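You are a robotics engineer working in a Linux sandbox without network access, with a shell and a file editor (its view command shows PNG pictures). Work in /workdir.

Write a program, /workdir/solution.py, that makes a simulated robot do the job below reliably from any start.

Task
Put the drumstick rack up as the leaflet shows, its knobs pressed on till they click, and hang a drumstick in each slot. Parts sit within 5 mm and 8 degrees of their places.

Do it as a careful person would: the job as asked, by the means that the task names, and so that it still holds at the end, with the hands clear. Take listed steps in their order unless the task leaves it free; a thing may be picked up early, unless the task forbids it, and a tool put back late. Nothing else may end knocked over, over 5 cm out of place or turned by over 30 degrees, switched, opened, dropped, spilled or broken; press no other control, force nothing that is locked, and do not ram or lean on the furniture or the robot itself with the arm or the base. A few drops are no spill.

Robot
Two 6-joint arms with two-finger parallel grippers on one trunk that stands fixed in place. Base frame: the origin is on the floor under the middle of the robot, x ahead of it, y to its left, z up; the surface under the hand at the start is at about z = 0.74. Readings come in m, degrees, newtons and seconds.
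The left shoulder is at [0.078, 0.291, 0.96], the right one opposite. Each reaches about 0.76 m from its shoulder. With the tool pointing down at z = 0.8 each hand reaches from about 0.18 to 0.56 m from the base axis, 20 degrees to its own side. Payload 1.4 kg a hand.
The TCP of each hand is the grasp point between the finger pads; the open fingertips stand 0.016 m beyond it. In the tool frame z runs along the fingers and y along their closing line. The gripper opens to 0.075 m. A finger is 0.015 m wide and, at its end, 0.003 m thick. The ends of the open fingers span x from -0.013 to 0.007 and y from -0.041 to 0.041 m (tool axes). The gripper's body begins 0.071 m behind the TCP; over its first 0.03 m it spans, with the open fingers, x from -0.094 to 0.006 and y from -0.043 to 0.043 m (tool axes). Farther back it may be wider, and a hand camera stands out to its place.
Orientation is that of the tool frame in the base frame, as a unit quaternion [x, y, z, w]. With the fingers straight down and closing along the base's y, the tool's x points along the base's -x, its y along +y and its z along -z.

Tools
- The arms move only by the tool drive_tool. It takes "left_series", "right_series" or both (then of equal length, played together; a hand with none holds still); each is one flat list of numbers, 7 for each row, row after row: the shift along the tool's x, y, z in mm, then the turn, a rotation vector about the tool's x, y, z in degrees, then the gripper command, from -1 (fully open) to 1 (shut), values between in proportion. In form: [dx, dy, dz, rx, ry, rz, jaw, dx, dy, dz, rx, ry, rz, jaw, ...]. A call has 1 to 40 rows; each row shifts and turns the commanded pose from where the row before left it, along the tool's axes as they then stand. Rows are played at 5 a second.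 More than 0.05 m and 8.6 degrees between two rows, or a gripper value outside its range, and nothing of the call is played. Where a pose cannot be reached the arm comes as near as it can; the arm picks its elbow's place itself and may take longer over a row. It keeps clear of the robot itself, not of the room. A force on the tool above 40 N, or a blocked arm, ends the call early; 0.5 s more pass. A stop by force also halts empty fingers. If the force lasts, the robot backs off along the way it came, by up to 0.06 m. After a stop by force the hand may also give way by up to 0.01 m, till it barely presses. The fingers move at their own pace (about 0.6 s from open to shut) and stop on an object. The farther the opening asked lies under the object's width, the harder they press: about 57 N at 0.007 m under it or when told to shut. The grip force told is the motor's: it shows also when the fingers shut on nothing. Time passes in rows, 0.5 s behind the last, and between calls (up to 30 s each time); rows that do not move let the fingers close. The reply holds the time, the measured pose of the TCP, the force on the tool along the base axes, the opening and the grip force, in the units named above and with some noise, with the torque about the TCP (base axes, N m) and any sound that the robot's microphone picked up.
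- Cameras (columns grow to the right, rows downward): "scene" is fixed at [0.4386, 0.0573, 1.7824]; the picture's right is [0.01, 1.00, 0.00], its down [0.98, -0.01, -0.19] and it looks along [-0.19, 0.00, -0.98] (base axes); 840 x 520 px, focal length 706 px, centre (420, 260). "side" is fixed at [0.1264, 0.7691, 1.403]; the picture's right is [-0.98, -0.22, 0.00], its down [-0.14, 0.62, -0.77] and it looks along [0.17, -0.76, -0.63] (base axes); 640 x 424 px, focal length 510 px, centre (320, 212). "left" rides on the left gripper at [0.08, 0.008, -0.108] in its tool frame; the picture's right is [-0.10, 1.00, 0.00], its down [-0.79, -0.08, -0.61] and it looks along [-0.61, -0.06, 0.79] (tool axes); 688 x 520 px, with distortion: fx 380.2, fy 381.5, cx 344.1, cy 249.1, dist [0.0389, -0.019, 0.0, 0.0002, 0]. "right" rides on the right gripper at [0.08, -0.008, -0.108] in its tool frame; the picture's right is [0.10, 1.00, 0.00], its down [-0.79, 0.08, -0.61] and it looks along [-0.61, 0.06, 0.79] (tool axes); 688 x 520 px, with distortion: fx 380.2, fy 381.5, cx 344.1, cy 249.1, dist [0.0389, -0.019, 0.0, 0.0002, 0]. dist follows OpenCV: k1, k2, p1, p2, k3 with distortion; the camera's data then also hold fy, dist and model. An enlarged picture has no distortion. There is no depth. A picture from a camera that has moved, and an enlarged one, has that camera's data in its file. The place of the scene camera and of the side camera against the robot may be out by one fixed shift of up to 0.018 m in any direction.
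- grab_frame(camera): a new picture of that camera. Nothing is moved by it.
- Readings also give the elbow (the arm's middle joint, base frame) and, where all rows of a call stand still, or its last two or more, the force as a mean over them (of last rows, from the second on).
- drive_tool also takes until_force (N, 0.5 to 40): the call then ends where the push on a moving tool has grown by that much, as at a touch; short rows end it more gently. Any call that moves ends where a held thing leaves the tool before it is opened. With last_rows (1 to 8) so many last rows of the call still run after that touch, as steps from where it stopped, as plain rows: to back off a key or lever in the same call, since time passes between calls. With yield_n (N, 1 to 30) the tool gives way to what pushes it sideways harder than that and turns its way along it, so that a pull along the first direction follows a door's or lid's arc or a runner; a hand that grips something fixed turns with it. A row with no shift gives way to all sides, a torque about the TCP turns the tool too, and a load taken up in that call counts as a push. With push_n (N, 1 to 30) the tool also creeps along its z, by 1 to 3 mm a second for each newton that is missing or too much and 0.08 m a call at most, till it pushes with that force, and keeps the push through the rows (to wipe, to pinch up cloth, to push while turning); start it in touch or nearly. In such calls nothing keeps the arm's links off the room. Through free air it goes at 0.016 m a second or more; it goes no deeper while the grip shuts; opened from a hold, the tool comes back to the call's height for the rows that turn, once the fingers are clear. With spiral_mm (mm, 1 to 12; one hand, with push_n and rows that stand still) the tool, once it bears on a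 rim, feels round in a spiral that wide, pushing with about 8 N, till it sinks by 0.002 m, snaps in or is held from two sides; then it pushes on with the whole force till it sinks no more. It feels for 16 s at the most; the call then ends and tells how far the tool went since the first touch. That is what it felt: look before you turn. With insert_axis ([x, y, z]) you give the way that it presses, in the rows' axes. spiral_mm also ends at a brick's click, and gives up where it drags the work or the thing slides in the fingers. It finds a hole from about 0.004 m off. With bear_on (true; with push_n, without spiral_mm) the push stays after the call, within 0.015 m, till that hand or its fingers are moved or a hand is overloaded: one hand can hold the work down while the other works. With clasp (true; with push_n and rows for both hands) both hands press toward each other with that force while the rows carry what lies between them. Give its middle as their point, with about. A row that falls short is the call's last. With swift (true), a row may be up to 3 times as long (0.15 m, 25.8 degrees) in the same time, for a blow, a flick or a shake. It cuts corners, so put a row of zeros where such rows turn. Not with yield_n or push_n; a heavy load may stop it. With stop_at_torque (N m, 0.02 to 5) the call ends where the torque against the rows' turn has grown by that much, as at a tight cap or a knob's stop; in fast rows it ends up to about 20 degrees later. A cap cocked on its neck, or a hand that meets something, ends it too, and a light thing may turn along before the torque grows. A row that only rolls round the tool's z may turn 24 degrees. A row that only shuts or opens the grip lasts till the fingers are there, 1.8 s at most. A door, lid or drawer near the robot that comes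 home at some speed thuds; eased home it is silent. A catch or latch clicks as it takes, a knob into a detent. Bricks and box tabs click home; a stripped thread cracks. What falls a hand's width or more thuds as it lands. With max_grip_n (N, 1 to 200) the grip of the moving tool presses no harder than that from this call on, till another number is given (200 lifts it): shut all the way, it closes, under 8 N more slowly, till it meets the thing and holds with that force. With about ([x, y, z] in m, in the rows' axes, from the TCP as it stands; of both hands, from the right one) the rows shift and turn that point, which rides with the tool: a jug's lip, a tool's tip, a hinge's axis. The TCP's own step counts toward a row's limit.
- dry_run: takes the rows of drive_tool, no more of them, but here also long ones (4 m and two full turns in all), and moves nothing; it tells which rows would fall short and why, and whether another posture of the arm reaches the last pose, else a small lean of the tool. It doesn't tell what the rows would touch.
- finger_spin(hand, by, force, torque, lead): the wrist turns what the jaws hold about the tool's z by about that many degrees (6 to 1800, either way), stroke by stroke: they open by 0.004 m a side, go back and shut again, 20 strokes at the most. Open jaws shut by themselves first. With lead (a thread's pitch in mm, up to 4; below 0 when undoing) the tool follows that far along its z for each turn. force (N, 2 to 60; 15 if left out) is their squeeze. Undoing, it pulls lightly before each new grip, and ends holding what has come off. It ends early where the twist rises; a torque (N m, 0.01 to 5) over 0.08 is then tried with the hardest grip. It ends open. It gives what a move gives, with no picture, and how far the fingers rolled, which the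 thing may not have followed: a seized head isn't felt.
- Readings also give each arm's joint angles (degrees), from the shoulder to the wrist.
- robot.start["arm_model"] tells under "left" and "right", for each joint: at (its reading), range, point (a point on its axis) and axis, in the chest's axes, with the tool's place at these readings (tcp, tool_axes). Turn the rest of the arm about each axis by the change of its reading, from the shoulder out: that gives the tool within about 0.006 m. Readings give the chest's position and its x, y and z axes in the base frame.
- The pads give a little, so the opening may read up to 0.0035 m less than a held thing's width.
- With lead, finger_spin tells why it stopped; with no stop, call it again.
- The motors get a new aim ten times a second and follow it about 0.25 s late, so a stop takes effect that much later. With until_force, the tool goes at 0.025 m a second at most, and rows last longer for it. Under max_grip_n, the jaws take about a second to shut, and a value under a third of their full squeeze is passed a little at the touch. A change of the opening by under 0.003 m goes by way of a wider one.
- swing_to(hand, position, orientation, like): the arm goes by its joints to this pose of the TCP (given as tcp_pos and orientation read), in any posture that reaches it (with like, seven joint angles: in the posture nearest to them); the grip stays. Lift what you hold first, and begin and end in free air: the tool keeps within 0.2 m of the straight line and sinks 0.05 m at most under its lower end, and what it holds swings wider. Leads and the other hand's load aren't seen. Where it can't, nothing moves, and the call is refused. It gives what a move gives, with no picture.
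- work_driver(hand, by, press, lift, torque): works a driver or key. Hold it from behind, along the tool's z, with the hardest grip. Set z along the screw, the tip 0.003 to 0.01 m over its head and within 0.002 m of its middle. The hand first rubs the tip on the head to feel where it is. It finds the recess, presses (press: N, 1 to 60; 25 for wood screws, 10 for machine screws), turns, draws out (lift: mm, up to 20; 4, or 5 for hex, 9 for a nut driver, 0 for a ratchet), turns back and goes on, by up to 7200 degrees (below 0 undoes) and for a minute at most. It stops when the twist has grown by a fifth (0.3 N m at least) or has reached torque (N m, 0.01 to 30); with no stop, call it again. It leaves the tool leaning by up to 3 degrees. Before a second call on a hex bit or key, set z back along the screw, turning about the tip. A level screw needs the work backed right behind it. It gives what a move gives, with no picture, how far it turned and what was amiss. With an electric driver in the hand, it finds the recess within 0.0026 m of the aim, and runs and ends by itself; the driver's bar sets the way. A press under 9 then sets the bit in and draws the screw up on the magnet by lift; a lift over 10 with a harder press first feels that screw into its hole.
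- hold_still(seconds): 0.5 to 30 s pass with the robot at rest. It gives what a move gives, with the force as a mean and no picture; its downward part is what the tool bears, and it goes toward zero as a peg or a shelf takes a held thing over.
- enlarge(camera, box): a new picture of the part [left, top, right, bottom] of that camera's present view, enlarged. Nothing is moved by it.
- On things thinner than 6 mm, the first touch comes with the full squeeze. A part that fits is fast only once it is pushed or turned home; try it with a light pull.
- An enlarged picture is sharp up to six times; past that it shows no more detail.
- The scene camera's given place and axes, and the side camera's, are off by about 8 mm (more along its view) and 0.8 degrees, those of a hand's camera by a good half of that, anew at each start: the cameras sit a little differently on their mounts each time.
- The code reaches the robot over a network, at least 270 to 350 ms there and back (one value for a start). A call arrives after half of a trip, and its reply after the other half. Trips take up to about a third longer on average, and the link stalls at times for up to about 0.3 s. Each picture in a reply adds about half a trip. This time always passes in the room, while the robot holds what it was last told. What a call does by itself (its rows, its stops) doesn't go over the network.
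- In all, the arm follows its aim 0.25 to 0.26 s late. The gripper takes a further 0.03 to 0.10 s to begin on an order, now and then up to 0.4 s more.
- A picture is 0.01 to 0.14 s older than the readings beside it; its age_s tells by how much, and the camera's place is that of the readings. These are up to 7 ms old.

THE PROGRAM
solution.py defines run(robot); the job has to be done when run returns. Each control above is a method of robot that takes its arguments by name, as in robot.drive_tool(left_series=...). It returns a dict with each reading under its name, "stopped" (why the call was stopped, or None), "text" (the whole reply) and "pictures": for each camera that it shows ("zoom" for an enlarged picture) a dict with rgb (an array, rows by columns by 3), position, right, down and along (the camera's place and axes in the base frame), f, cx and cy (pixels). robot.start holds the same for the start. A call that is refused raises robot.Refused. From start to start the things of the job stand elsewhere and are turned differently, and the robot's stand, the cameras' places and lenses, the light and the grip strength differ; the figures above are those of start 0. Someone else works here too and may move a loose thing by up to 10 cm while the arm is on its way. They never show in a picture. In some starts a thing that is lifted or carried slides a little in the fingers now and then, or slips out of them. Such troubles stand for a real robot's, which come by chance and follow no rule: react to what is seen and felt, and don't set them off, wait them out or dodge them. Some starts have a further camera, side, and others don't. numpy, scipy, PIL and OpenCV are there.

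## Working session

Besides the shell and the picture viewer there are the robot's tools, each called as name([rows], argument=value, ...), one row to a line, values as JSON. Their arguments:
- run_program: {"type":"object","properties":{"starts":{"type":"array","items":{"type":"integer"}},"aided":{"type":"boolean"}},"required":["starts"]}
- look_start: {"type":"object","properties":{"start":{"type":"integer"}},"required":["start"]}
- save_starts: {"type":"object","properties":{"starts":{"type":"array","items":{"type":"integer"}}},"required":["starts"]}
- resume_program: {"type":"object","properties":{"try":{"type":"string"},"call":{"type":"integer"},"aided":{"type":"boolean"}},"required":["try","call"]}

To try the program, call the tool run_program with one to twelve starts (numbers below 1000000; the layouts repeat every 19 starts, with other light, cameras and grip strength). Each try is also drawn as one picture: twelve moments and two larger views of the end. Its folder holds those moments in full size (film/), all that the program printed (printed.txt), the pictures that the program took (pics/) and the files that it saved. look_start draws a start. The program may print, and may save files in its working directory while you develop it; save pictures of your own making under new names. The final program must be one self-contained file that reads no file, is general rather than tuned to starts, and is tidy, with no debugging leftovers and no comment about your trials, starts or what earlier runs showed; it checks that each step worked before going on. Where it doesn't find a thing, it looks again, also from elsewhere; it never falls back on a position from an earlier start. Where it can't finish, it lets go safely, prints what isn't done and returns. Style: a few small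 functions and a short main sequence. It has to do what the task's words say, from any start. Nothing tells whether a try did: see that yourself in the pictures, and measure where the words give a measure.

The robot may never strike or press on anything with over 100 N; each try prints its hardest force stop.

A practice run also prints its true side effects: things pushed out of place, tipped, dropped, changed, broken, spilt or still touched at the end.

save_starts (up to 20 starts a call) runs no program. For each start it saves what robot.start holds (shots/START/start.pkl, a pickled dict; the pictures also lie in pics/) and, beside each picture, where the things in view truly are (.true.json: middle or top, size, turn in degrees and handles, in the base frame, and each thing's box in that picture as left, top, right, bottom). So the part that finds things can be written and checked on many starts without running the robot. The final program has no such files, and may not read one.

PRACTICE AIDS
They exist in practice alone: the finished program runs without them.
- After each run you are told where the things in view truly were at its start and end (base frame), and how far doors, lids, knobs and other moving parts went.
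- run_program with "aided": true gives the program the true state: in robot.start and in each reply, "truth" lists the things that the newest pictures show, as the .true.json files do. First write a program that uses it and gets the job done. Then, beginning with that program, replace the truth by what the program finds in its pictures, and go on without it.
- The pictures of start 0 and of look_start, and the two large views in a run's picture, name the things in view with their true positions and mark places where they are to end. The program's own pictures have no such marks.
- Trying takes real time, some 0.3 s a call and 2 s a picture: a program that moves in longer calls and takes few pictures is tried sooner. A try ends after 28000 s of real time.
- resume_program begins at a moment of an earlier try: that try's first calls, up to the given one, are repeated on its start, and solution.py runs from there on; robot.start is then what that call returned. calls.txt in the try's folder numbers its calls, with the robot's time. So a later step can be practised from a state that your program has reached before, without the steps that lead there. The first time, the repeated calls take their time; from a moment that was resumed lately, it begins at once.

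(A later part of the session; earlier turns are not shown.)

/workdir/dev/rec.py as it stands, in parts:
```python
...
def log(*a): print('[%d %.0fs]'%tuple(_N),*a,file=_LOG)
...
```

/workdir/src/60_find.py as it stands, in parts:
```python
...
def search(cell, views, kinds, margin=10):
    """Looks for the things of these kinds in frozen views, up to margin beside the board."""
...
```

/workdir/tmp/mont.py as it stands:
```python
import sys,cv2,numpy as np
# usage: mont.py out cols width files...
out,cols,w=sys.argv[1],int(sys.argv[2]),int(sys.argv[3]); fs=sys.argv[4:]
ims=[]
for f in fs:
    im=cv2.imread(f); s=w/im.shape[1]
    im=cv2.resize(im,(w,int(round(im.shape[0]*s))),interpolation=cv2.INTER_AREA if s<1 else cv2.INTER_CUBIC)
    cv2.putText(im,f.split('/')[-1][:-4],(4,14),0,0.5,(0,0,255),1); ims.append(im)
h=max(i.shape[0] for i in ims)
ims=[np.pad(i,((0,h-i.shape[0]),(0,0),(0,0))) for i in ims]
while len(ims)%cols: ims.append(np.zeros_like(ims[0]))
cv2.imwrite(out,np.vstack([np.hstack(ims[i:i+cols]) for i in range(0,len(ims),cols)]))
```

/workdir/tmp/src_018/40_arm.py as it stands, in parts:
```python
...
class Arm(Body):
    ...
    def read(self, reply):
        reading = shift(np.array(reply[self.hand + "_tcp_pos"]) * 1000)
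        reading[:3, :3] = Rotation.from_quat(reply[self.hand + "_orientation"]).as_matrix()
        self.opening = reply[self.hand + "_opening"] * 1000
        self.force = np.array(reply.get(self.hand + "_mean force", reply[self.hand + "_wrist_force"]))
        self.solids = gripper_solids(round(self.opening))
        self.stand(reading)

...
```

run_program(starts=[100,114,115,116,117,118,120,121,122,124,128,130], aided=true)

```text
start 100: the program ran to its end; ended at 1005 s after 406 calls; force stops 0; side effects: none; picture: runs/019_start100/film.png
truly, at the start (base frame, m): rack post middle [0.42, -0.211, 0.77], turned -90.0 degrees; rack post middle [0.42, -0.276, 0.77], turned -90.0 degrees; slotted bar middle [0.275, 0.02, 0.766], turned -90.0 degrees; chicken drumstick middle [0.273, 0.349, 0.775], turned 3.0 degrees; chicken drumstick middle [0.324, 0.311, 0.775], turned 176.0 degrees; chicken drumstick middle [0.372, 0.349, 0.775], turned 2.0 degrees; chicken drumstick middle [0.415, 0.311, 0.775], turned -175.0 degrees; chicken drumstick middle [0.468, 0.349, 0.775], turned -2.0 degrees; post knob middle [0.26, -0.176, 0.764], turned 31.0 degrees; post knob middle [0.276, -0.314, 0.764], turned 166.0 degrees; long yellow board middle [0.37, 0.04, 0.755], turned -90.0 degrees; drip pan middle [0.42, 0.02, 0.771], turned -90.0 degrees; steel chicken tray middle [0.37, 0.33, 0.761], turned -90.0 degrees; drumstick rack leaflet middle [0.625, 0.012, 0.873], turned -91.0 degrees
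truly, at the end (base frame, m): rack post middle [0.42, -0.13, 0.838], turned -23.0 degrees; rack post middle [0.42, 0.17, 0.838], turned 0.0 degrees; slotted bar middle [0.42, 0.019, 0.902], turned -90.0 degrees; chicken drumstick middle [0.42, -0.086, 0.859], turned 91.0 degrees; chicken drumstick middle [0.42, -0.034, 0.859], turned 90.0 degrees; chicken drumstick middle [0.42, 0.02, 0.859], turned 91.0 degrees; chicken drumstick middle [0.42, 0.072, 0.859], turned 90.0 degrees; chicken drumstick middle [0.421, 0.125, 0.859], turned 90.0 degrees; post knob middle [0.421, 0.17, 0.917], turned 97.0 degrees; post knob middle [0.42, -0.13, 0.917], turned 34.0 degrees; steel chicken tray middle [0.37, 0.33, 0.761], turned -90.0 degrees

start 114: the program ran to its end; ended at 1135 s after 459 calls; force stops 0; side effects: none; picture: runs/019_start114/film.png
truly, at the start (base frame, m): rack post middle [0.42, -0.21, 0.77], turned -90.0 degrees; rack post middle [0.42, -0.275, 0.77], turned -90.0 degrees; slotted bar middle [0.275, 0.02, 0.766], turned -90.0 degrees; chicken drumstick middle [0.273, 0.349, 0.775], turned 3.0 degrees; chicken drumstick middle [0.324, 0.311, 0.775], turned 176.0 degrees; chicken drumstick middle [0.372, 0.349, 0.775], turned 2.0 degrees; chicken drumstick middle [0.414, 0.311, 0.775], turned -175.0 degrees; chicken drumstick middle [0.468, 0.349, 0.775], turned -2.0 degrees; post knob middle [0.333, -0.11, 0.764], turned 165.0 degrees; post knob middle [0.254, -0.278, 0.764], turned -41.0 degrees; drip pan middle [0.42, 0.02, 0.771], turned -90.0 degrees; long yellow board middle [0.37, 0.04, 0.755], turned -90.0 degrees; steel chicken tray middle [0.37, 0.33, 0.761], turned -90.0 degrees; drumstick rack leaflet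 middle [0.624, 0.029, 0.873], turned -91.0 degrees
truly, at the end (base frame, m): rack post middle [0.42, 0.17, 0.838], turned 3.0 degrees; rack post middle [0.421, -0.13, 0.838], turned -33.0 degrees; slotted bar middle [0.421, 0.02, 0.902], turned -90.0 degrees; chicken drumstick middle [0.422, -0.034, 0.859], turned 90.0 degrees; chicken drumstick middle [0.422, -0.087, 0.859], turned 90.0 degrees; chicken drumstick middle [0.422, 0.019, 0.859], turned 88.0 degrees; chicken drumstick middle [0.424, 0.072, 0.859], turned 90.0 degrees; chicken drumstick middle [0.423, 0.125, 0.859], turned 91.0 degrees; post knob middle [0.42, 0.169, 0.917], turned -135.0 degrees; post knob middle [0.421, -0.13, 0.917], turned 36.0 degrees; steel chicken tray middle [0.37, 0.33, 0.761], turned -90.0 degrees
Setback: something is in the hand's way
Setback: the knob is not where it should be

start 115: the program ran to its end; ended at 963 s after 403 calls; force stops 0; side effects: none; picture: runs/019_start115/film.png
truly, at the start (base frame, m): rack post middle [0.37, -0.16, 0.77], turned -90.0 degrees; rack post middle [0.37, -0.225, 0.77], turned -90.0 degrees; slotted bar middle [0.225, 0.07, 0.766], turned -90.0 degrees; chicken drumstick middle [0.223, 0.399, 0.775], turned 3.0 degrees; chicken drumstick middle [0.274, 0.361, 0.775], turned 176.0 degrees; chicken drumstick middle [0.322, 0.399, 0.775], turned 2.0 degrees; chicken drumstick middle [0.364, 0.361, 0.775], turned -175.0 degrees; chicken drumstick middle [0.418, 0.399, 0.775], turned -2.0 degrees; post knob middle [0.245, -0.303, 0.764], turned -76.0 degrees; post knob middle [0.18, -0.207, 0.764], turned -122.0 degrees; drip pan middle [0.37, 0.07, 0.771], turned -90.0 degrees; long yellow board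 middle [0.32, 0.09, 0.755], turned -90.0 degrees; steel chicken tray middle [0.32, 0.38, 0.761], turned -90.0 degrees; drumstick rack leaflet middle [0.57, 0.09, 0.873], turned -90.0 degrees
truly, at the end (base frame, m): rack post middle [0.371, -0.08, 0.838], turned -18.0 degrees; rack post middle [0.37, 0.22, 0.838], turned -5.0 degrees; slotted bar middle [0.37, 0.07, 0.902], turned -90.0 degrees; chicken drumstick middle [0.371, 0.175, 0.859], turned 90.0 degrees; chicken drumstick middle [0.37, -0.036, 0.859], turned 92.0 degrees; chicken drumstick middle [0.369, 0.016, 0.859], turned 89.0 degrees; chicken drumstick middle [0.371, 0.069, 0.859], turned 90.0 degrees; chicken drumstick middle [0.371, 0.122, 0.859], turned 91.0 degrees; post knob middle [0.37, 0.22, 0.917], turned -75.0 degrees; post knob middle [0.371, -0.08, 0.917], turned 18.0 degrees; steel chicken tray middle [0.32, 0.38, 0.761], turned -90.0 degrees; long yellow board middle [0.32, 0.09, 0.755], turned -90.0 degrees

start 116: the program ran to its end; ended at 979 s after 430 calls; force stops 0; side effects: none; picture: runs/019_start116/film.png
truly, at the start (base frame, m): rack post middle [0.42, -0.11, 0.77], turned -90.0 degrees; rack post middle [0.42, -0.175, 0.77], turned -90.0 degrees; slotted bar middle [0.275, 0.12, 0.766], turned -90.0 degrees; chicken drumstick middle [0.273, 0.449, 0.775], turned 3.0 degrees; chicken drumstick middle [0.324, 0.411, 0.775], turned 176.0 degrees; chicken drumstick middle [0.372, 0.449, 0.775], turned 2.0 degrees; chicken drumstick middle [0.414, 0.411, 0.775], turned -175.0 degrees; chicken drumstick middle [0.468, 0.449, 0.775], turned -2.0 degrees; post knob middle [0.239, -0.223, 0.764], turned -97.0 degrees; post knob middle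 [0.224, -0.123, 0.764], turned -103.0 degrees; steel chicken tray middle [0.37, 0.43, 0.761], turned -90.0 degrees; long yellow board middle [0.37, 0.14, 0.755], turned -90.0 degrees; drip pan middle [0.42, 0.12, 0.771], turned -90.0 degrees; drumstick rack leaflet middle [0.62, 0.14, 0.873], turned -90.0 degrees
truly, at the end (base frame, m): rack post middle [0.42, -0.03, 0.838], turned -4.0 degrees; rack post middle [0.42, 0.27, 0.838], turned -20.0 degrees; slotted bar middle [0.42, 0.12, 0.902], turned -90.0 degrees; chicken drumstick middle [0.421, 0.067, 0.859], turned 91.0 degrees; chicken drumstick middle [0.421, 0.012, 0.859], turned 90.0 degrees; chicken drumstick middle [0.42, 0.12, 0.859], turned 91.0 degrees; chicken drumstick middle [0.419, 0.172, 0.859], turned 92.0 degrees; chicken drumstick middle [0.42, 0.227, 0.859], turned -90.0 degrees; post knob middle [0.42, -0.03, 0.917], turned 106.0 degrees; post knob middle [0.42, 0.27, 0.917], turned -21.0 degrees; steel chicken tray middle [0.37, 0.43, 0.761], turned -90.0 degrees; long yellow board middle [0.37, 0.14, 0.755], turned -90.0 degrees; drip pan middle [0.42, 0.12, 0.771], turned -90.0 degrees

start 117: the program ran to its end; ended at 953 s after 410 calls; force stops 0; side effects: none; picture: runs/019_start117/film.png
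truly, at the start (base frame, m): rack post middle [0.42, -0.211, 0.77], turned -90.0 degrees; rack post middle [0.42, -0.276, 0.77], turned -90.0 degrees; slotted bar middle [0.275, 0.02, 0.766], turned -90.0 degrees; chicken drumstick middle [0.273, 0.349, 0.775], turned 3.0 degrees; chicken drumstick middle [0.324, 0.311, 0.775], turned 176.0 degrees; chicken drumstick middle [0.372, 0.349, 0.775], turned 2.0 degrees; chicken drumstick middle [0.415, 0.311, 0.775], turned -175.0 degrees; chicken drumstick middle [0.468, 0.349, 0.775], turned -2.0 degrees; post knob middle [0.293, -0.242, 0.764], turned -153.0 degrees; post knob middle [0.479, -0.341, 0.764], turned 128.0 degrees; long yellow board middle [0.37, 0.04, 0.755], turned -90.0 degrees; drip pan middle [0.42, 0.02, 0.771], turned -90.0 degrees; steel chicken tray middle [0.37, 0.33, 0.761], turned -90.0 degrees; drumstick rack leaflet middle [0.62, 0.04, 0.873], turned -90.0 degrees
truly, at the end (base frame, m): rack post middle [0.42, -0.13, 0.838], turned -18.0 degrees; rack post middle [0.42, 0.17, 0.838], turned 0.0 degrees; slotted bar middle [0.421, 0.019, 0.902], turned -90.0 degrees; chicken drumstick middle [0.42, -0.034, 0.859], turned 90.0 degrees; chicken drumstick middle [0.418, -0.087, 0.859], turned 89.0 degrees; chicken drumstick middle [0.42, 0.019, 0.859], turned 89.0 degrees; chicken drumstick middle [0.42, 0.072, 0.859], turned 91.0 degrees; chicken drumstick middle [0.421, 0.125, 0.859], turned 91.0 degrees; post knob middle [0.42, 0.17, 0.917], turned -158.0 degrees; post knob middle [0.42, -0.13, 0.917], turned -169.0 degrees; steel chicken tray middle [0.37, 0.33, 0.761], turned -90.0 degrees

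start 118: the program ran to its end; ended at 1054 s after 414 calls; force stops 0; side effects: none; picture: runs/019_start118/film.png
truly, at the start (base frame, m): rack post middle [0.42, -0.211, 0.77], turned -90.0 degrees; rack post middle [0.42, -0.276, 0.77], turned -90.0 degrees; slotted bar middle [0.275, 0.02, 0.766], turned -90.0 degrees; chicken drumstick middle [0.273, 0.349, 0.775], turned 3.0 degrees; chicken drumstick middle [0.324, 0.311, 0.775], turned 176.0 degrees; chicken drumstick middle [0.372, 0.349, 0.775], turned 2.0 degrees; chicken drumstick middle [0.415, 0.311, 0.775], turned -175.0 degrees; chicken drumstick middle [0.468, 0.349, 0.775], turned -2.0 degrees; post knob middle [0.438, -0.309, 0.764], turned 13.0 degrees; post knob middle [0.244, -0.337, 0.764], turned -24.0 degrees; long yellow board middle [0.37, 0.04, 0.755], turned -90.0 degrees; drip pan middle [0.42, 0.02, 0.771], turned -90.0 degrees; steel chicken tray middle [0.37, 0.33, 0.761], turned -90.0 degrees; drumstick rack leaflet middle [0.625, 0.025, 0.873], turned -89.0 degrees
truly, at the end (base frame, m): rack post middle [0.42, -0.13, 0.838], turned -33.0 degrees; rack post middle [0.42, 0.17, 0.838], turned 0.0 degrees; slotted bar middle [0.421, 0.02, 0.902], turned -90.0 degrees; chicken drumstick middle [0.421, -0.086, 0.859], turned 90.0 degrees; chicken drumstick middle [0.421, -0.034, 0.859], turned 89.0 degrees; chicken drumstick middle [0.421, 0.02, 0.859], turned 89.0 degrees; chicken drumstick middle [0.421, 0.073, 0.859], turned 92.0 degrees; chicken drumstick middle [0.421, 0.126, 0.859], turned 91.0 degrees; post knob middle [0.42, -0.129, 0.917], turned -107.0 degrees; post knob middle [0.42, 0.17, 0.917], turned 148.0 degrees; steel chicken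 tray middle [0.37, 0.33, 0.761], turned -90.0 degrees

start 120: the program ran to its end; ended at 1466 s after 582 calls; force stops 0; side effects: none; picture: runs/019_start120/film.png
truly, at the start (base frame, m): rack post middle [0.37, -0.161, 0.77], turned -90.0 degrees; rack post middle [0.37, -0.226, 0.77], turned -90.0 degrees; slotted bar middle [0.225, 0.07, 0.766], turned -90.0 degrees; chicken drumstick middle [0.223, 0.399, 0.775], turned 3.0 degrees; chicken drumstick middle [0.274, 0.361, 0.775], turned 176.0 degrees; chicken drumstick middle [0.322, 0.399, 0.775], turned 2.0 degrees; chicken drumstick middle [0.365, 0.361, 0.775], turned -175.0 degrees; chicken drumstick middle [0.418, 0.399, 0.775], turned -2.0 degrees; post knob middle [0.43, -0.291, 0.764], turned 46.0 degrees; post knob middle [0.371, -0.306, 0.764], turned -175.0 degrees; drip pan middle [0.37, 0.07, 0.771], turned -90.0 degrees; long yellow board middle [0.32, 0.09, 0.755], turned -90.0 degrees; drumstick rack leaflet middle [0.57, 0.09, 0.873], turned -90.0 degrees; steel chicken tray middle [0.32, 0.38, 0.761], turned -90.0 degrees
truly, at the end (base frame, m): rack post middle [0.37, 0.22, 0.838], turned -36.0 degrees; rack post middle [0.37, -0.081, 0.838], turned -10.0 degrees; slotted bar middle [0.371, 0.07, 0.902], turned -90.0 degrees; chicken drumstick middle [0.37, 0.016, 0.859], turned 95.0 degrees; chicken drumstick middle [0.371, -0.037, 0.859], turned 90.0 degrees; chicken drumstick middle [0.371, 0.175, 0.859], turned 91.0 degrees; chicken drumstick middle [0.371, 0.069, 0.859], turned 91.0 degrees; chicken drumstick middle [0.371, 0.122, 0.859], turned 91.0 degrees; post knob middle [0.37, -0.081, 0.917], turned 47.0 degrees; post knob middle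 [0.37, 0.22, 0.917], turned 38.0 degrees; steel chicken tray middle [0.32, 0.38, 0.761], turned -90.0 degrees; long yellow board middle [0.32, 0.09, 0.755], turned -90.0 degrees
Setback: the post slipped out of the fingers
Setback: something is in the hand's way
Setback: the drumstick slipped out of the fingers
Setback: the fingers missed the drumstick

start 121: the program ran to its end; ended at 1357 s after 549 calls; force stops 0; side effects: none; picture: runs/019_start121/film.png
truly, at the start (base frame, m): rack post middle [0.42, -0.11, 0.77], turned -90.0 degrees; rack post middle [0.42, -0.175, 0.77], turned -90.0 degrees; slotted bar middle [0.275, 0.12, 0.766], turned -90.0 degrees; chicken drumstick middle [0.273, 0.449, 0.775], turned 3.0 degrees; chicken drumstick middle [0.324, 0.411, 0.775], turned 176.0 degrees; chicken drumstick middle [0.372, 0.449, 0.775], turned 2.0 degrees; chicken drumstick middle [0.414, 0.411, 0.775], turned -175.0 degrees; chicken drumstick middle [0.468, 0.449, 0.775], turned -2.0 degrees; post knob middle [0.331, -0.236, 0.764], turned -171.0 degrees; post knob middle [0.265, -0.238, 0.764], turned -52.0 degrees; long yellow board middle [0.37, 0.14, 0.755], turned -90.0 degrees; drip pan middle [0.42, 0.12, 0.771], turned -90.0 degrees; steel chicken tray middle [0.37, 0.43, 0.761], turned -90.0 degrees; drumstick rack leaflet middle [0.62, 0.14, 0.873], turned -90.0 degrees
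truly, at the end (base frame, m): rack post middle [0.42, -0.03, 0.838], turned 0.0 degrees; rack post middle [0.42, 0.27, 0.838], turned -1.0 degrees; slotted bar middle [0.42, 0.12, 0.902], turned -90.0 degrees; chicken drumstick middle [0.42, 0.067, 0.859], turned -89.0 degrees; chicken drumstick middle [0.42, 0.014, 0.859], turned 90.0 degrees; chicken drumstick middle [0.42, 0.12, 0.859], turned 91.0 degrees; chicken drumstick middle [0.421, 0.173, 0.859], turned 89.0 degrees; chicken drumstick middle [0.421, 0.226, 0.859], turned 90.0 degrees; post knob middle [0.42, -0.03, 0.917], turned -93.0 degrees; post knob middle [0.42, 0.27, 0.917], turned -18.0 degrees; steel chicken tray middle [0.37, 0.43, 0.761], turned -90.0 degrees; long yellow board middle [0.37, 0.14, 0.755], turned -90.0 degrees; drip pan middle [0.42, 0.12, 0.771], turned -90.0 degrees
Setback: the knob is not where it should be
Setback: the pan is not where it should be
Setback: the pan is not where it should be
Setback: the pan is not where it should be
Setback: the drumstick is not where it should be
Setback: the pan is not where it should be

start 122: the program ran to its end; ended at 998 s after 421 calls; force stops 0; side effects: none; picture: runs/019_start122/film.png
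truly, at the start (base frame, m): rack post middle [0.37, -0.161, 0.77], turned -90.0 degrees; rack post middle [0.37, -0.226, 0.77], turned -90.0 degrees; slotted bar middle [0.225, 0.07, 0.766], turned -90.0 degrees; chicken drumstick middle [0.223, 0.399, 0.775], turned 3.0 degrees; chicken drumstick middle [0.274, 0.361, 0.775], turned 176.0 degrees; chicken drumstick middle [0.322, 0.399, 0.775], turned 2.0 degrees; chicken drumstick middle [0.365, 0.361, 0.775], turned -175.0 degrees; chicken drumstick middle [0.418, 0.399, 0.775], turned -2.0 degrees; post knob middle [0.21, -0.317, 0.764], turned -146.0 degrees; post knob middle [0.282, 0.029, 0.764], turned 8.0 degrees; drip pan middle [0.37, 0.07, 0.771], turned -90.0 degrees; long yellow board middle [0.32, 0.09, 0.755], turned -90.0 degrees; steel chicken tray middle [0.32, 0.38, 0.761], turned -90.0 degrees; drumstick rack leaflet middle [0.578, 0.048, 0.873], turned -91.0 degrees
truly, at the end (base frame, m): rack post middle [0.37, -0.08, 0.838], turned -19.0 degrees; rack post middle [0.37, 0.22, 0.838], turned -1.0 degrees; slotted bar middle [0.371, 0.07, 0.902], turned -90.0 degrees; chicken drumstick middle [0.372, 0.176, 0.859], turned 91.0 degrees; chicken drumstick middle [0.371, -0.038, 0.859], turned 91.0 degrees; chicken drumstick middle [0.371, 0.016, 0.859], turned 90.0 degrees; chicken drumstick middle [0.371, 0.069, 0.859], turned 90.0 degrees; chicken drumstick middle [0.371, 0.122, 0.859], turned 89.0 degrees; post knob middle [0.371, -0.079, 0.917], turned 62.0 degrees; post knob middle [0.37, 0.22, 0.917], turned -6.0 degrees; steel chicken tray middle [0.32, 0.38, 0.761], turned -90.0 degrees; long yellow board middle [0.32, 0.09, 0.755], turned -90.0 degrees

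start 124: the program ran to its end; ended at 1004 s after 408 calls; force stops 0; side effects: none; picture: runs/019_start124/film.png
truly, at the start (base frame, m): rack post middle [0.42, -0.211, 0.77], turned -90.0 degrees; rack post middle [0.42, -0.276, 0.77], turned -90.0 degrees; slotted bar middle [0.275, 0.02, 0.766], turned -90.0 degrees; chicken drumstick middle [0.273, 0.349, 0.775], turned 3.0 degrees; chicken drumstick middle [0.324, 0.311, 0.775], turned 176.0 degrees; chicken drumstick middle [0.372, 0.349, 0.775], turned 2.0 degrees; chicken drumstick middle [0.415, 0.311, 0.775], turned -175.0 degrees; chicken drumstick middle [0.468, 0.349, 0.775], turned -2.0 degrees; post knob middle [0.33, -0.052, 0.764], turned -84.0 degrees; post knob middle [0.427, -0.372, 0.764], turned 68.0 degrees; steel chicken tray middle [0.37, 0.33, 0.761], turned -90.0 degrees; drip pan middle [0.42, 0.02, 0.771], turned -90.0 degrees; long yellow board middle [0.37, 0.04, 0.755], turned -90.0 degrees; drumstick rack leaflet middle [0.62, 0.04, 0.873], turned -90.0 degrees
truly, at the end (base frame, m): rack post middle [0.42, -0.129, 0.838], turned -34.0 degrees; rack post middle [0.42, 0.171, 0.838], turned -3.0 degrees; slotted bar middle [0.421, 0.021, 0.902], turned -90.0 degrees; chicken drumstick middle [0.422, -0.031, 0.859], turned 90.0 degrees; chicken drumstick middle [0.422, -0.084, 0.859], turned 90.0 degrees; chicken drumstick middle [0.421, 0.022, 0.859], turned 90.0 degrees; chicken drumstick middle [0.422, 0.075, 0.859], turned 89.0 degrees; chicken drumstick middle [0.423, 0.127, 0.859], turned 91.0 degrees; post knob middle [0.421, 0.172, 0.917], turned -11.0 degrees; post knob middle [0.421, -0.128, 0.917], turned -149.0 degrees; steel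 chicken tray middle [0.37, 0.33, 0.761], turned -90.0 degrees

start 128: the program ran to its end; ended at 1019 s after 410 calls; force stops 0; side effects: none; picture: runs/019_start128/film.png
truly, at the start (base frame, m): rack post middle [0.42, -0.21, 0.77], turned -90.0 degrees; rack post middle [0.42, -0.275, 0.77], turned -90.0 degrees; slotted bar middle [0.275, 0.02, 0.766], turned -90.0 degrees; chicken drumstick middle [0.273, 0.349, 0.775], turned 3.0 degrees; chicken drumstick middle [0.324, 0.311, 0.775], turned 176.0 degrees; chicken drumstick middle [0.372, 0.349, 0.775], turned 2.0 degrees; chicken drumstick middle [0.414, 0.311, 0.775], turned -175.0 degrees; chicken drumstick middle [0.468, 0.349, 0.775], turned -2.0 degrees; post knob middle [0.399, -0.349, 0.764], turned -27.0 degrees; post knob middle [0.476, -0.328, 0.764], turned 47.0 degrees; long yellow board middle [0.37, 0.04, 0.755], turned -90.0 degrees; drip pan middle [0.42, 0.02, 0.771], turned -90.0 degrees; steel chicken tray middle [0.37, 0.33, 0.761], turned -90.0 degrees; drumstick rack leaflet middle [0.629, 0.011, 0.873], turned -92.0 degrees
truly, at the end (base frame, m): rack post middle [0.42, 0.17, 0.838], turned -8.0 degrees; rack post middle [0.42, -0.13, 0.838], turned -38.0 degrees; slotted bar middle [0.421, 0.02, 0.902], turned -90.0 degrees; chicken drumstick middle [0.421, -0.033, 0.859], turned 91.0 degrees; chicken drumstick middle [0.421, -0.087, 0.859], turned 91.0 degrees; chicken drumstick middle [0.421, 0.02, 0.859], turned 91.0 degrees; chicken drumstick middle [0.421, 0.073, 0.859], turned 90.0 degrees; chicken drumstick middle [0.42, 0.126, 0.859], turned 91.0 degrees; post knob middle [0.421, -0.13, 0.917], turned 116.0 degrees; post knob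 middle [0.421, 0.17, 0.917], turned 2.0 degrees; steel chicken tray middle [0.37, 0.33, 0.761], turned -90.0 degrees

start 130: the program ran to its end; ended at 936 s after 395 calls; force stops 0; side effects: none; picture: runs/019_start130/film.png
truly, at the start (base frame, m): rack post middle [0.42, -0.111, 0.77], turned -90.0 degrees; rack post middle [0.42, -0.176, 0.77], turned -90.0 degrees; slotted bar middle [0.275, 0.12, 0.766], turned -90.0 degrees; chicken drumstick middle [0.273, 0.449, 0.775], turned 3.0 degrees; chicken drumstick middle [0.324, 0.411, 0.775], turned 176.0 degrees; chicken drumstick middle [0.372, 0.449, 0.775], turned 2.0 degrees; chicken drumstick middle [0.415, 0.411, 0.775], turned -175.0 degrees; chicken drumstick middle [0.468, 0.449, 0.775], turned -2.0 degrees; post knob middle [0.389, -0.279, 0.764], turned -48.0 degrees; post knob middle [0.265, -0.193, 0.764], turned -80.0 degrees; long yellow board middle [0.37, 0.14, 0.755], turned -90.0 degrees; drip pan middle [0.42, 0.12, 0.771], turned -90.0 degrees; steel chicken tray middle [0.37, 0.43, 0.761], turned -90.0 degrees; drumstick rack leaflet middle [0.62, 0.14, 0.873], turned -90.0 degrees
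truly, at the end (base frame, m): rack post middle [0.42, -0.03, 0.838], turned -3.0 degrees; rack post middle [0.42, 0.27, 0.838], turned -3.0 degrees; slotted bar middle [0.421, 0.12, 0.902], turned -90.0 degrees; chicken drumstick middle [0.42, 0.067, 0.859], turned -92.0 degrees; chicken drumstick middle [0.42, 0.014, 0.859], turned 91.0 degrees; chicken drumstick middle [0.421, 0.12, 0.859], turned 91.0 degrees; chicken drumstick middle [0.419, 0.174, 0.859], turned 91.0 degrees; chicken drumstick middle [0.421, 0.226, 0.859], turned 90.0 degrees; post knob middle [0.421, -0.029, 0.917], turned 94.0 degrees; post knob middle [0.42, 0.27, 0.917], turned -20.0 degrees; steel chicken tray middle [0.37, 0.43, 0.761], turned -90.0 degrees; long yellow board middle [0.37, 0.14, 0.755], turned -90.0 degrees; drip pan middle [0.42, 0.12, 0.771], turned -90.0 degrees
```

```bash
cd /workdir; cp -r src tmp/src_019; for r in 114 120 121; do echo == $r; grep -E -B4 "SETB" runs/019_start$r/log.txt | grep -v " err " | cut -c1-190; done
```

```text
== 114
[56 144s] guide [ 0.  -0.  32.5] [-0.12  0.1   0.29  0.03 -0.1   0.22] F [-1.1  -0.8  -3.02]
[59 149s] guide [-0. -0. 24.] [ 0.26  3.03  3.76  0.75 -0.45  0.37] F [-0.35 -1.    3.6 ]
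[59 149s] guide [ 0.  -0.  32.5] [ 0.26  3.03 -4.74  0.75 -0.45  0.37] F [-0.35 -1.    3.6 ]
[61 153s] guide [-0. -0. 39.] [-0.96 -3.9  -5.29 -0.99  0.51 -0.45] F [ 1.83  1.72 -3.87]
[61 153s] SETBACK something is in the hand's way
--
[224 543s] strayed? knob 0.77 0.83 [-0.19  1.27 -0.18 -0.02  0.   -0.01] 
[224 543s] grasp 8.069502833091747 ('right', 'knob', array([ 253.46, -278.3 ,  754.55])) (array([ 0.,  0., 11.]), 22, 14, 330, 0, 9, 0)
[226 558s]   study ['right'] boar:0.87 pan:0.69 post:0.20 L[0.0, -0.0, -0.0] R[-0.4, -0.2, 0.1] 0.3s
[226 558s] strayed? knob 0.0 0.0 [0. 0. 0. 0. 0. 0.] 
[226 558s] SETBACK the knob is not where it should be
== 120
[31 87s] strayed? post 0.8 0.79 [ 0.62 -0.25 -0.61  0.02  0.02  0.02] 
[32 90s] at grasp [ 0.3   0.4   0.65  0.09 -0.23  0.29] [-0.46  0.22  1.49]
[33 92s] opening 10.9 [-2.83 -0.37  1.21]
[34 94s]    reply drive_tool {'stopped': 'stopped in row 7 (right hand): the held thing left the tool; the commanded pose is now the measured one', 'stopped in row 7 (right hand)': 'the held
[34 94s] SETBACK the post slipped out of the fingers
--
[75 202s] guide [ 0.  0. 24.] [ 2.04  2.11  3.38  0.97 -0.51 -0.01] F [-1.45 -1.28  2.86]
[75 202s] guide [ 0.   0.  32.5] [ 2.04  2.11 -5.12  0.97 -0.51 -0.01] F [-1.45 -1.28  2.86]
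[77 205s] guide [ 0.  0. 39.] [-1.26 -1.93 -2.24 -0.97  0.5  -0.11] F [ 1.07  2.07 -4.11]
[78 207s] guide [ 0. -0. 54.] [ 0.39 -0.17 -1.54  0.15  0.07 -0.11] F [ 0.19  0.33 -2.86]
[78 207s] SETBACK something is in the hand's way
--
[332 870s] strayed? drumstick 0.77 0.76 [-0.14  0.08  0.28  0.08  0.01 -0.27] 
[333 873s] at grasp [ 0.35 -0.8  -0.84 -0.13 -0.1   0.06] [-0.25 -0.47  1.52]
[334 876s] opening 25.8 [-2.19 -0.39  2.05]
[335 880s]    reply drive_tool {'stopped': 'stopped in row 15 (left hand): the held thing left the tool; the commanded pose is now the measured one', 'stopped in row 15 (left hand)': 'the he
[335 880s] SETBACK the drumstick slipped out of the fingers
--
[486 1230s]   study ['left'] post:0.78 boar:0.26 pan:0.83 tray:0.96 drum:0.84 L[0.1, 0.2, -0.0] R[-0.1, 0.0, -0.1] 0.2s
[486 1230s] strayed? drumstick 0.84 0.82 [ 0.12 -0.41  0.04  0.09  0.03  0.36] 
[488 1234s] at grasp [0.17 0.16 0.41 0.15 0.24 0.15] [ 0.47 -0.63  1.82]
[489 1237s] opening 29.1 [-0.53 -0.34  0.48]
[489 1237s] SETBACK the fingers missed the drumstick
== 121
[181 436s]   study ['right'] boar:0.85 L[0.0, -0.0, 0.1] R[-0.0, -0.0, -0.0] 0.5s
[182 436s] lies knob [(0.0, 0, -149), (0.0, 0, 0), (-0.06, 90, 0), (-0.06, 90, 20), (-0.06, 90, 40)] [0. 0. 0.]
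[182 436s]   study ['right'] boar:0.72 L[-0.0, -0.0, 0.0] R[0.0, 0.1, -0.0] 0.6s
[182 436s] strayed? knob 0.0 0.0 [0. 0. 0. 0. 0. 0.] 
[182 436s] SETBACK the knob is not where it should be
--
[365 859s] strayed? drumstick 0.8 0.82 [-0.65 -0.13  0.85 -0.37  1.73 -0.12] 
[366 864s] guide [-32.   0.   7.] [ 0.86 -0.01 -1.32  0.18 -0.18 -0.37] F [ 2.91 -1.44 -0.23]
[367 866s] guide [-44.   0.   7.] [ 1.26 -1.26  0.47 -0.34 -0.02 -0.41] F [ 3.   -1.34 -0.4 ]
[368 868s] guide [-64.   0.  12.] [-0.42  0.07  0.05 -0.04  0.24 -0.2 ] F [ 2.48 -0.86 -1.15]
[368 868s] SETBACK the pan is not where it should be
--
[393 932s] strayed? drumstick 0.83 0.84 [ 0.61  0.11 -0.48  0.52 -0.49  0.5 ] 
[394 937s] guide [-32.  -0.   7.] [ 3.02 -0.83 -1.74 -0.1  -0.15 -0.52] F [ 3.44 -1.27 -0.68]
[395 939s] guide [-44.  -0.   7.] [-0.07 -0.68  0.83  0.22  0.13  0.29] F [ 2.69 -1.27 -1.06]
[396 941s] guide [-64.   0.  12.] [-0.1   0.28  0.09 -0.16  0.2  -0.09] F [ 2.73 -1.84 -0.14]
[396 941s] SETBACK the pan is not where it should be
--
[416 1000s] strayed? drumstick 0.79 0.81 [-0.71 -0.17  0.66 -0.44  1.89 -0.11] 
[417 1004s] guide [-32.   0.   7.] [ 2.91 -0.78 -1.38  0.02 -0.08 -0.47] F [ 2.87 -1.07 -0.68]
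[418 1006s] guide [-44.   0.   7.] [-0.68  0.12 -0.5   0.25  0.31  0.2 ] F [ 2.75 -0.9  -0.96]
[419 1008s] guide [-64.  -0.  12.] [-0.14  0.04  0.02 -0.14 -0.24 -0.09] F [ 1.84 -0.59 -1.31]
[419 1008s] SETBACK the pan is not where it should be
--
[438 1074s] lies drumstick [(0.55, 58, 137)] [-0.22  0.13  1.38]
[438 1074s]   study ['left'] drum:0.23 boar:0.30 tray:0.95 L[0.1, -0.0, -0.1] R[0.0, 0.0, 0.0] 0.1s
[438 1074s] strayed? drumstick 0.09 0.21 [ 2.75  2.41  0.65 -0.04 -0.45  3.6 ] 
[438 1074s] SETBACK the drumstick is not where it should be
--
[477 1177s] strayed? drumstick 0.73 0.77 [ 1.08  0.07 -1.23 -0.08  0.85  0.26] 
[478 1182s] guide [-32.  -0.   7.] [ 1.25  0.82 -1.19  0.24  0.15 -0.76] F [ 3.19 -1.01 -0.43]
[479 1184s] guide [-44.  -0.   7.] [ 1.84 -1.92  0.55 -0.53 -0.17  0.21] F [ 3.4  -0.79 -0.49]
[480 1186s] guide [-64.   0.  12.] [-1.42  0.52 -0.46  0.24 -0.14 -0.07] F [ 1.65  0.08 -1.6 ]
[480 1186s] SETBACK the pan is not where it should be
```

```bash
cd /workdir && grep -E "^\[(35[5-9]|36[0-5]) " runs/019_start121/log.txt | cut -c1-210; grep -E "INST|\] grasp" runs/019_start121/log.txt | tail -12 | cut -c1-170; python tmp/mont.py tmp/a.png 3 520 runs/019_start121/v364.jpg runs/019_start121/v365.jpg runs/019_start121/v438.jpg runs/019_start121/v437.jpg runs/019_start121/v476.jpg runs/019_start121/v477.jpg
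```

```text
[357 847s]   study ['left', 'right', 'right'] post:0.74 post:0.44 boar:0.27 pan:0.65 tray:0.88 bar:0.90 knob:0.93 knob:0.88 drum:0.74 drum:0.70 drum:0.85 drum:0.71 drum:0.44 L[0.2, 0.1, 0.1] R[0.6, 0.0, 1.1] 1.
[357 847s]      err post[-1.5, -0.3, 2.9] yaw -1.0 tilt 0 (est 0) post[-0.5, -0.6, 2.6] yaw 0.0 tilt 0 (est 0) pan[-1.2, -0.1, 2.8] bar[-1.2, -0.5, 3.3] yaw -90.0 tilt 0 (est 0) knob[-1.7, -0.1, 3.0] yaw -18.0 
[357 847s] strayed? drumstick 0.84 0.84 [-0.08 -0.12 -0.02 -0.22  0.07 -0.07] 
[357 847s] strayed? pan 0.81 0.81 [ 0.03  0.01 -0.02  0.   -0.    0.02] 
[357 847s] doubt drumstick [0.22 0.97 0.44]
[358 852s] guide [-44.   0.   7.] [-0.93  0.77  0.96 -0.07 -0.1  -0.14] F [-1.97  0.53 -1.13]
[360 852s]   study ['left', 'right'] post:0.71 post:0.01 boar:0.23 pan:0.64 tray:0.87 bar:0.87 knob:0.86 knob:0.89 drum:0.68 drum:0.77 drum:0.82 drum:0.80 drum:0.37 L[-0.1, -0.6, 0.1] R[0.1, 0.0, -0.0] 0.3s
[360 852s]      err post[-1.4, -0.3, 2.9] yaw -1.0 tilt 0 (est 0) post[-0.4, -0.6, 2.6] yaw 0.0 tilt 0 (est 0) pan[-1.1, -0.1, 2.8] bar[-1.1, -0.4, 3.3] yaw -90.0 tilt 0 (est 0) knob[-1.7, -0.1, 3.0] yaw -18.0 
[360 852s] strayed? drumstick 0.82 0.83 [ 0.19 -0.08 -0.34 -0.06 -0.05  0.09] 
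[360 852s] doubt drumstick [0.22 0.65 0.31]
[361 855s] guide [-32.   0.   7.] [ 0.28 -0.31 -0.46 -0.01 -0.03 -0.36] F [-2.41  1.02 -1.41]
[362 857s] guide [-12.   0.   7.] [ 0.86  0.68  1.22 -0.05 -0.08  0.28] F [-3.21  1.06 -1.5 ]
[363 859s] guide [1. 0. 4.] [-0.1   0.34  1.26 -0.12 -0.15  0.41] F [-5.39  1.71  1.75]
[365 859s]   study ['left', 'right'] post:0.05 post:0.00 boar:0.35 pan:0.74 tray:0.79 bar:0.40 knob:0.16 knob:0.27 drum:0.26 drum:0.15 drum:0.80 drum:0.20 drum:0.54 L[0.1, -0.4, 0.1] R[0.1, -0.0, -0.0] 0.9s
[365 859s]      err post[-3.4, -0.3, 3.0] yaw -1.0 tilt 2 (est 0) post[-2.4, -0.6, 2.6] yaw 0.0 tilt 2 (est 0) pan[-1.1, -0.1, 2.9] bar[-5.1, 0.6, 2.4] yaw -90.0 tilt 2 (est 0) knob[-5.7, -0.1, 3.0] yaw -19.0 t
[365 859s] strayed? drumstick 0.8 0.82 [-0.65 -0.13  0.85 -0.37  1.73 -0.12] 
[300 714s] INSTALLED drumstick 2 from the right 1.3441937911013464 [-1.33  0.04  0.2  -0.37  0.71 -0.01]
[301 716s] grasp 6.68378432619972 ('left', 'drumstick', array([372.48, 395.3 , 774.07])) (array([0., 0., 1.]), 24, 9, 0, 0, 8, 15)
[305 729s] grasp 6.26757621750338 ('left', 'drumstick', array([372.51, 395.28, 774.01])) (array([0., 0., 1.]), 24, 9, 0, 0, 8, 15)
[335 792s] INSTALLED drumstick 3 from the right 0.6867592319832057 [-0.62 -0.12 -0.27  0.27 -1.08 -1.05]
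[336 794s] grasp 6.672655191536794 ('left', 'drumstick', array([407.33, 463.92, 774.21])) (array([0., 0., 1.]), 24, 9, 0, 0, 8, 15)
[340 805s] grasp 6.51565827616559 ('left', 'drumstick', array([407.21, 463.95, 774.12])) (array([0., 0., 1.]), 24, 9, 0, 0, 8, 15)
[433 1057s] grasp 6.662090183586629 ('left', 'drumstick', array([290.55, 423.35, 825.82])) (array([0., 0., 1.]), 24, 9, 0, 0, 8, 15)
[446 1107s] grasp 6.664401199157105 ('left', 'drumstick', array([276.07, 435.93, 775.22])) (array([0., 0., 1.]), 24, 9, 0, 0, 8, 15)
[451 1119s] grasp 6.581432080563426 ('left', 'drumstick', array([276.79, 436.27, 773.52])) (array([0., 0., 1.]), 24, 9, 0, 0, 8, 15)
[504 1246s] INSTALLED drumstick 4 from the right 0.39172795932103915 [ 0.09 -0.09 -0.37  0.25 -1.07 -0.7 ]
[509 1256s] grasp 6.701396658183595 ('left', 'drumstick', array([463.97, 395.53, 774.96])) (array([0., 0., 1.]), 24, 9, 0, 0, 8, 15)
[540 1316s] INSTALLED drumstick 5 from the right 0.41895139435216444 [-0.04  0.06 -0.41  0.53 -2.22 -1.48]
```

View /workdir/tmp/a.png

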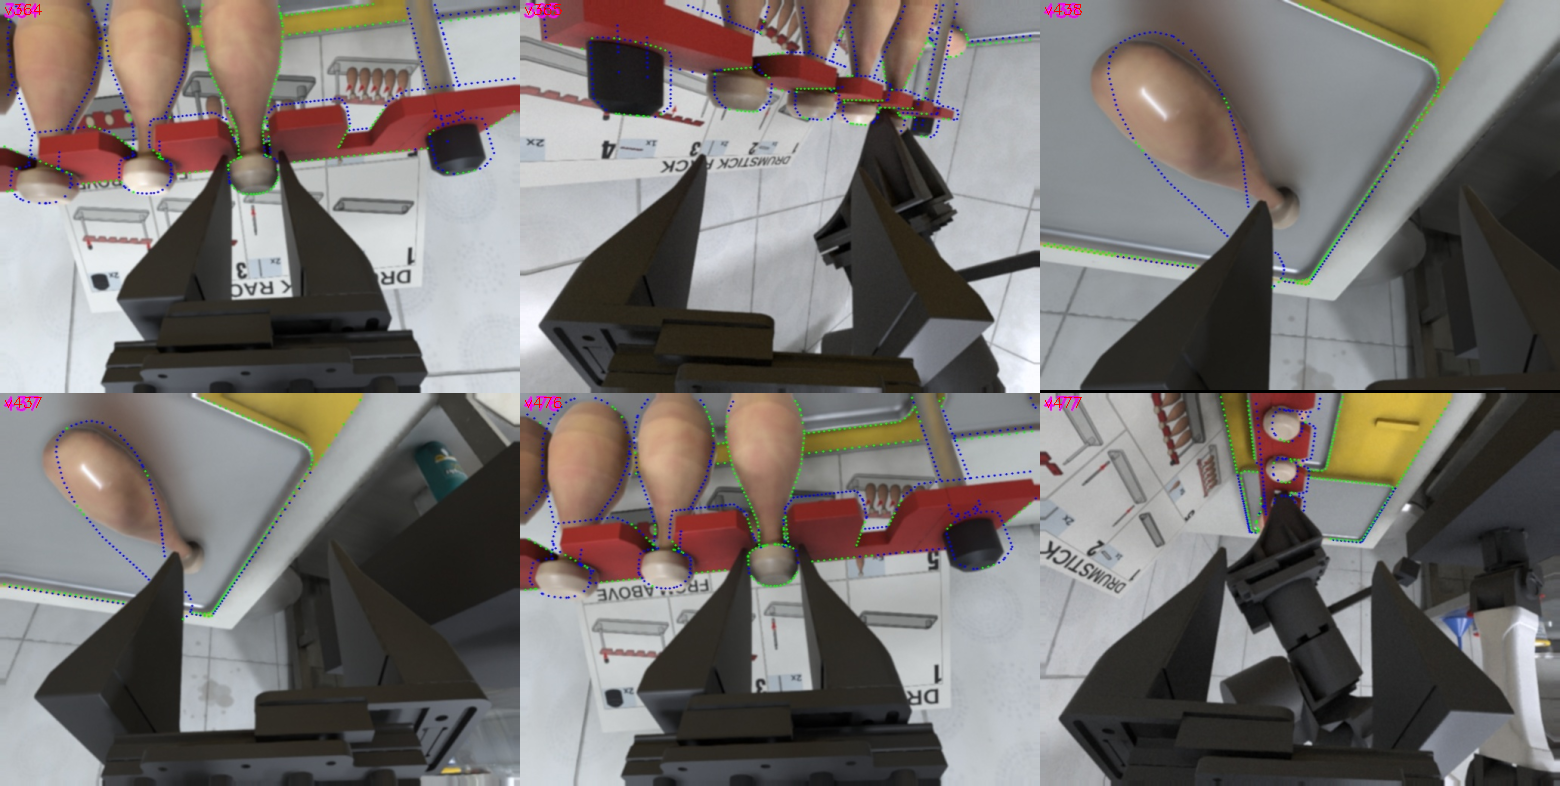

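```bash
cd /workdir && cat > tmp/di.py <<'EOF'
import re,sys,glob,numpy as np
num=lambda s:[float(x) for x in re.findall(r'-?\d+\.?\d*',s)]
rows=[]
for f in sorted(sum([glob.glob(f'/workdir/runs/{p}*/log.txt') for p in sys.argv[1:]],[])):
    L=open(f).read().splitlines();g=None
    for i,l in enumerate(L):
        if '] grasp' in l and 'drumstick' in l: g=num(l.split(']), ')[-1])[2:]
        if re.search(r'guide \[ ?1\. ',l) and i+2<len(L) and 'err' in L[i+2]:
            F=num(l.split('F')[1]);F0=num(L[i-1].split('F')[1]);e=num(l.split('] [')[1])[:3]
            G=num(L[i+2].split('GRIP')[1]);t=re.search(r'bar\[.*?tilt (\d+)',L[i+2]);m=re.search(r'bar:(\S+)',L[i+1])
            rows.append((f.split('/')[-2][-3:],l.split()[0],g,e,round(F[2]-F0[2],1),G,t and t[1],m and m[1]))
rows.sort(key=lambda r:r[5][2])
for r in rows[:14]+rows[14::9]: print(*r)
print(len(rows),np.percentile([r[5] for r in rows],[0,10,50,90,100],axis=0).round(1))
EOF
python tmp/di.py 018 019
```

```text
t20 [338 [0.0, 0.0, 8.0, 15.0] [0.11, 0.04, 1.22] 2.9 [-0.9, 0.1, -0.9, -0.1, 14.4, 0.4] 2 0.35
121 [363 [0.0, 0.0, 8.0, 15.0] [-0.1, 0.34, 1.26] 3.2 [-1.1, 0.2, -0.5, 1.4, 23.0, -0.9] 2 0.40
121 [475 [0.0, 0.0, 8.0, 15.0] [-1.37, 0.39, 0.46] 3.1 [0.1, 0.2, -0.5, 1.1, 16.5, -0.2] 1 0.30
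121 [391 [0.0, 0.0, 8.0, 15.0] [-0.77, 0.27, 1.17] 3.5 [-1.2, 0.3, -0.4, 1.4, 22.9, -0.8] 2 0.45
121 [414 [0.0, 0.0, 8.0, 15.0] [-0.8, 0.04, 1.41] 2.3 [-1.1, 0.2, -0.4, 1.2, 22.6, -0.8] 2 0.36
113 [388 [0.0, 0.0, 8.0, 15.0] [0.16, 0.21, 0.07] 1.4 [-0.0, 0.0, -0.2, 0.5, 15.8, 0.3] 2 0.65
113 [453 [0.0, 0.0, 8.0, 15.0] [-1.27, 0.5, 0.81] -0.6 [0.2, 0.0, -0.1, 0.2, 17.7, 0.6] 1 0.93
116 [377 [0.0, 0.0, 8.0, 15.0] [-1.38, -1.21, 0.04] -0.0 [-0.8, -0.2, 0.1, 0.4, 16.3, 1.3] None 0.93
114 [370 [0.0, 0.0, 8.0, 25.0] [0.47, 0.16, 1.07] 0.2 [0.6, 0.1, 0.2, 0.4, 22.1, 0.0] None 0.88
106 [334 [0.0, 0.0, 8.0, 15.0] [-0.8, -0.3, 1.08] -1.6 [-0.7, 0.2, 0.3, -0.0, 13.6, 1.0] 1 0.92
113 [350 [0.0, 0.0, 8.0, 25.0] [-0.95, -0.91, 0.39] 2.4 [-1.3, 0.0, 0.3, 0.3, 16.1, -0.0] 3 0.51
115 [319 [0.0, 0.0, 8.0, 15.0] [-0.05, 0.13, 0.4] 0.1 [-0.5, 0.1, 0.3, 0.3, 15.5, 0.5] 0 0.91
121 [498 [0.0, 0.0, 8.0, 15.0] [-0.25, -0.18, 0.22] 0.7 [-0.4, 0.2, 0.4, 1.2, 17.4, -0.1] 0 0.86
107 [377 [0.0, 0.0, 8.0, 15.0] [-1.34, -0.07, 0.02] 0.1 [-0.2, 0.1, 0.5, -0.2, 13.9, 0.5] 1 0.92
100 [357 [0.0, 0.0, 8.0, 15.0] [-0.66, -0.37, 0.06] 0.5 [-0.9, 0.2, 0.6, 0.3, 14.3, 0.2] None 0.91
114 [408 [0.0, 0.0, 8.0, 25.0] [0.89, -0.81, -0.25] 1.6 [0.4, 0.0, 1.2, -0.6, 11.6, 0.5] None 0.88
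t19 [315 [0.0, 0.0, 8.0, 25.0] [-0.73, 0.05, -0.52] -0.3 [-1.2, -0.1, 1.6, 0.5, 10.3, 0.1] None 0.88
106 [295 [0.0, 0.0, 8.0, 15.0] [-0.06, -0.47, 0.12] 0.8 [0.7, 0.1, 1.8, 0.0, 10.0, 0.7] 1 0.91
118 [256 [0.0, 0.0, 8.0, 35.0] [0.04, -0.48, 0.32] 0.1 [0.5, 0.0, 2.0, 0.5, 14.1, -0.4] None 0.86
120 [434 [0.0, 20.0, 8.0, 0.0] [-1.53, 1.01, -1.23] 0.0 [0.7, 0.2, 2.2, -1.4, 1.9, 0.5] 1 0.38
116 [298 [0.0, 0.0, 8.0, 15.0] [1.28, -0.46, -1.3] 0.1 [0.1, 0.1, 2.4, 0.2, 9.8, 0.2] None 0.89
122 [296 [0.0, 0.0, 8.0, 15.0] [-0.06, -0.7, 0.57] -0.2 [-1.1, -0.0, 2.6, 0.2, 6.0, -0.2] 0 0.91
130 [276 [180.0, 0.0, 8.0, 15.0] [-0.79, 0.99, -1.19] 1.4 [1.2, 0.1, 2.8, -1.0, -10.2, -0.1] None 0.92
124 [355 [0.0, 0.0, 8.0, 15.0] [0.91, -0.48, -0.08] 0.2 [-0.2, 0.0, 3.0, -0.7, 0.7, 0.7] None 0.83
112 [420 [0.0, 0.0, 8.0, 15.0] [0.04, -1.11, 0.24] -0.2 [-1.8, 0.1, 3.5, 0.3, 12.1, 0.4] 0 0.91
111 [[ -2.5  -0.2  -0.9  -1.4 -16.1  -0.9]
 [ -1.3  -0.1   0.3  -0.4   5.9  -0.1]
 [ -0.5   0.1   2.2   0.1  10.8   0.3]
 [  0.5   0.2   3.1   0.8  15.8   0.6]
 [  1.8   0.6   4.6   1.5  23.    1.3]]
```

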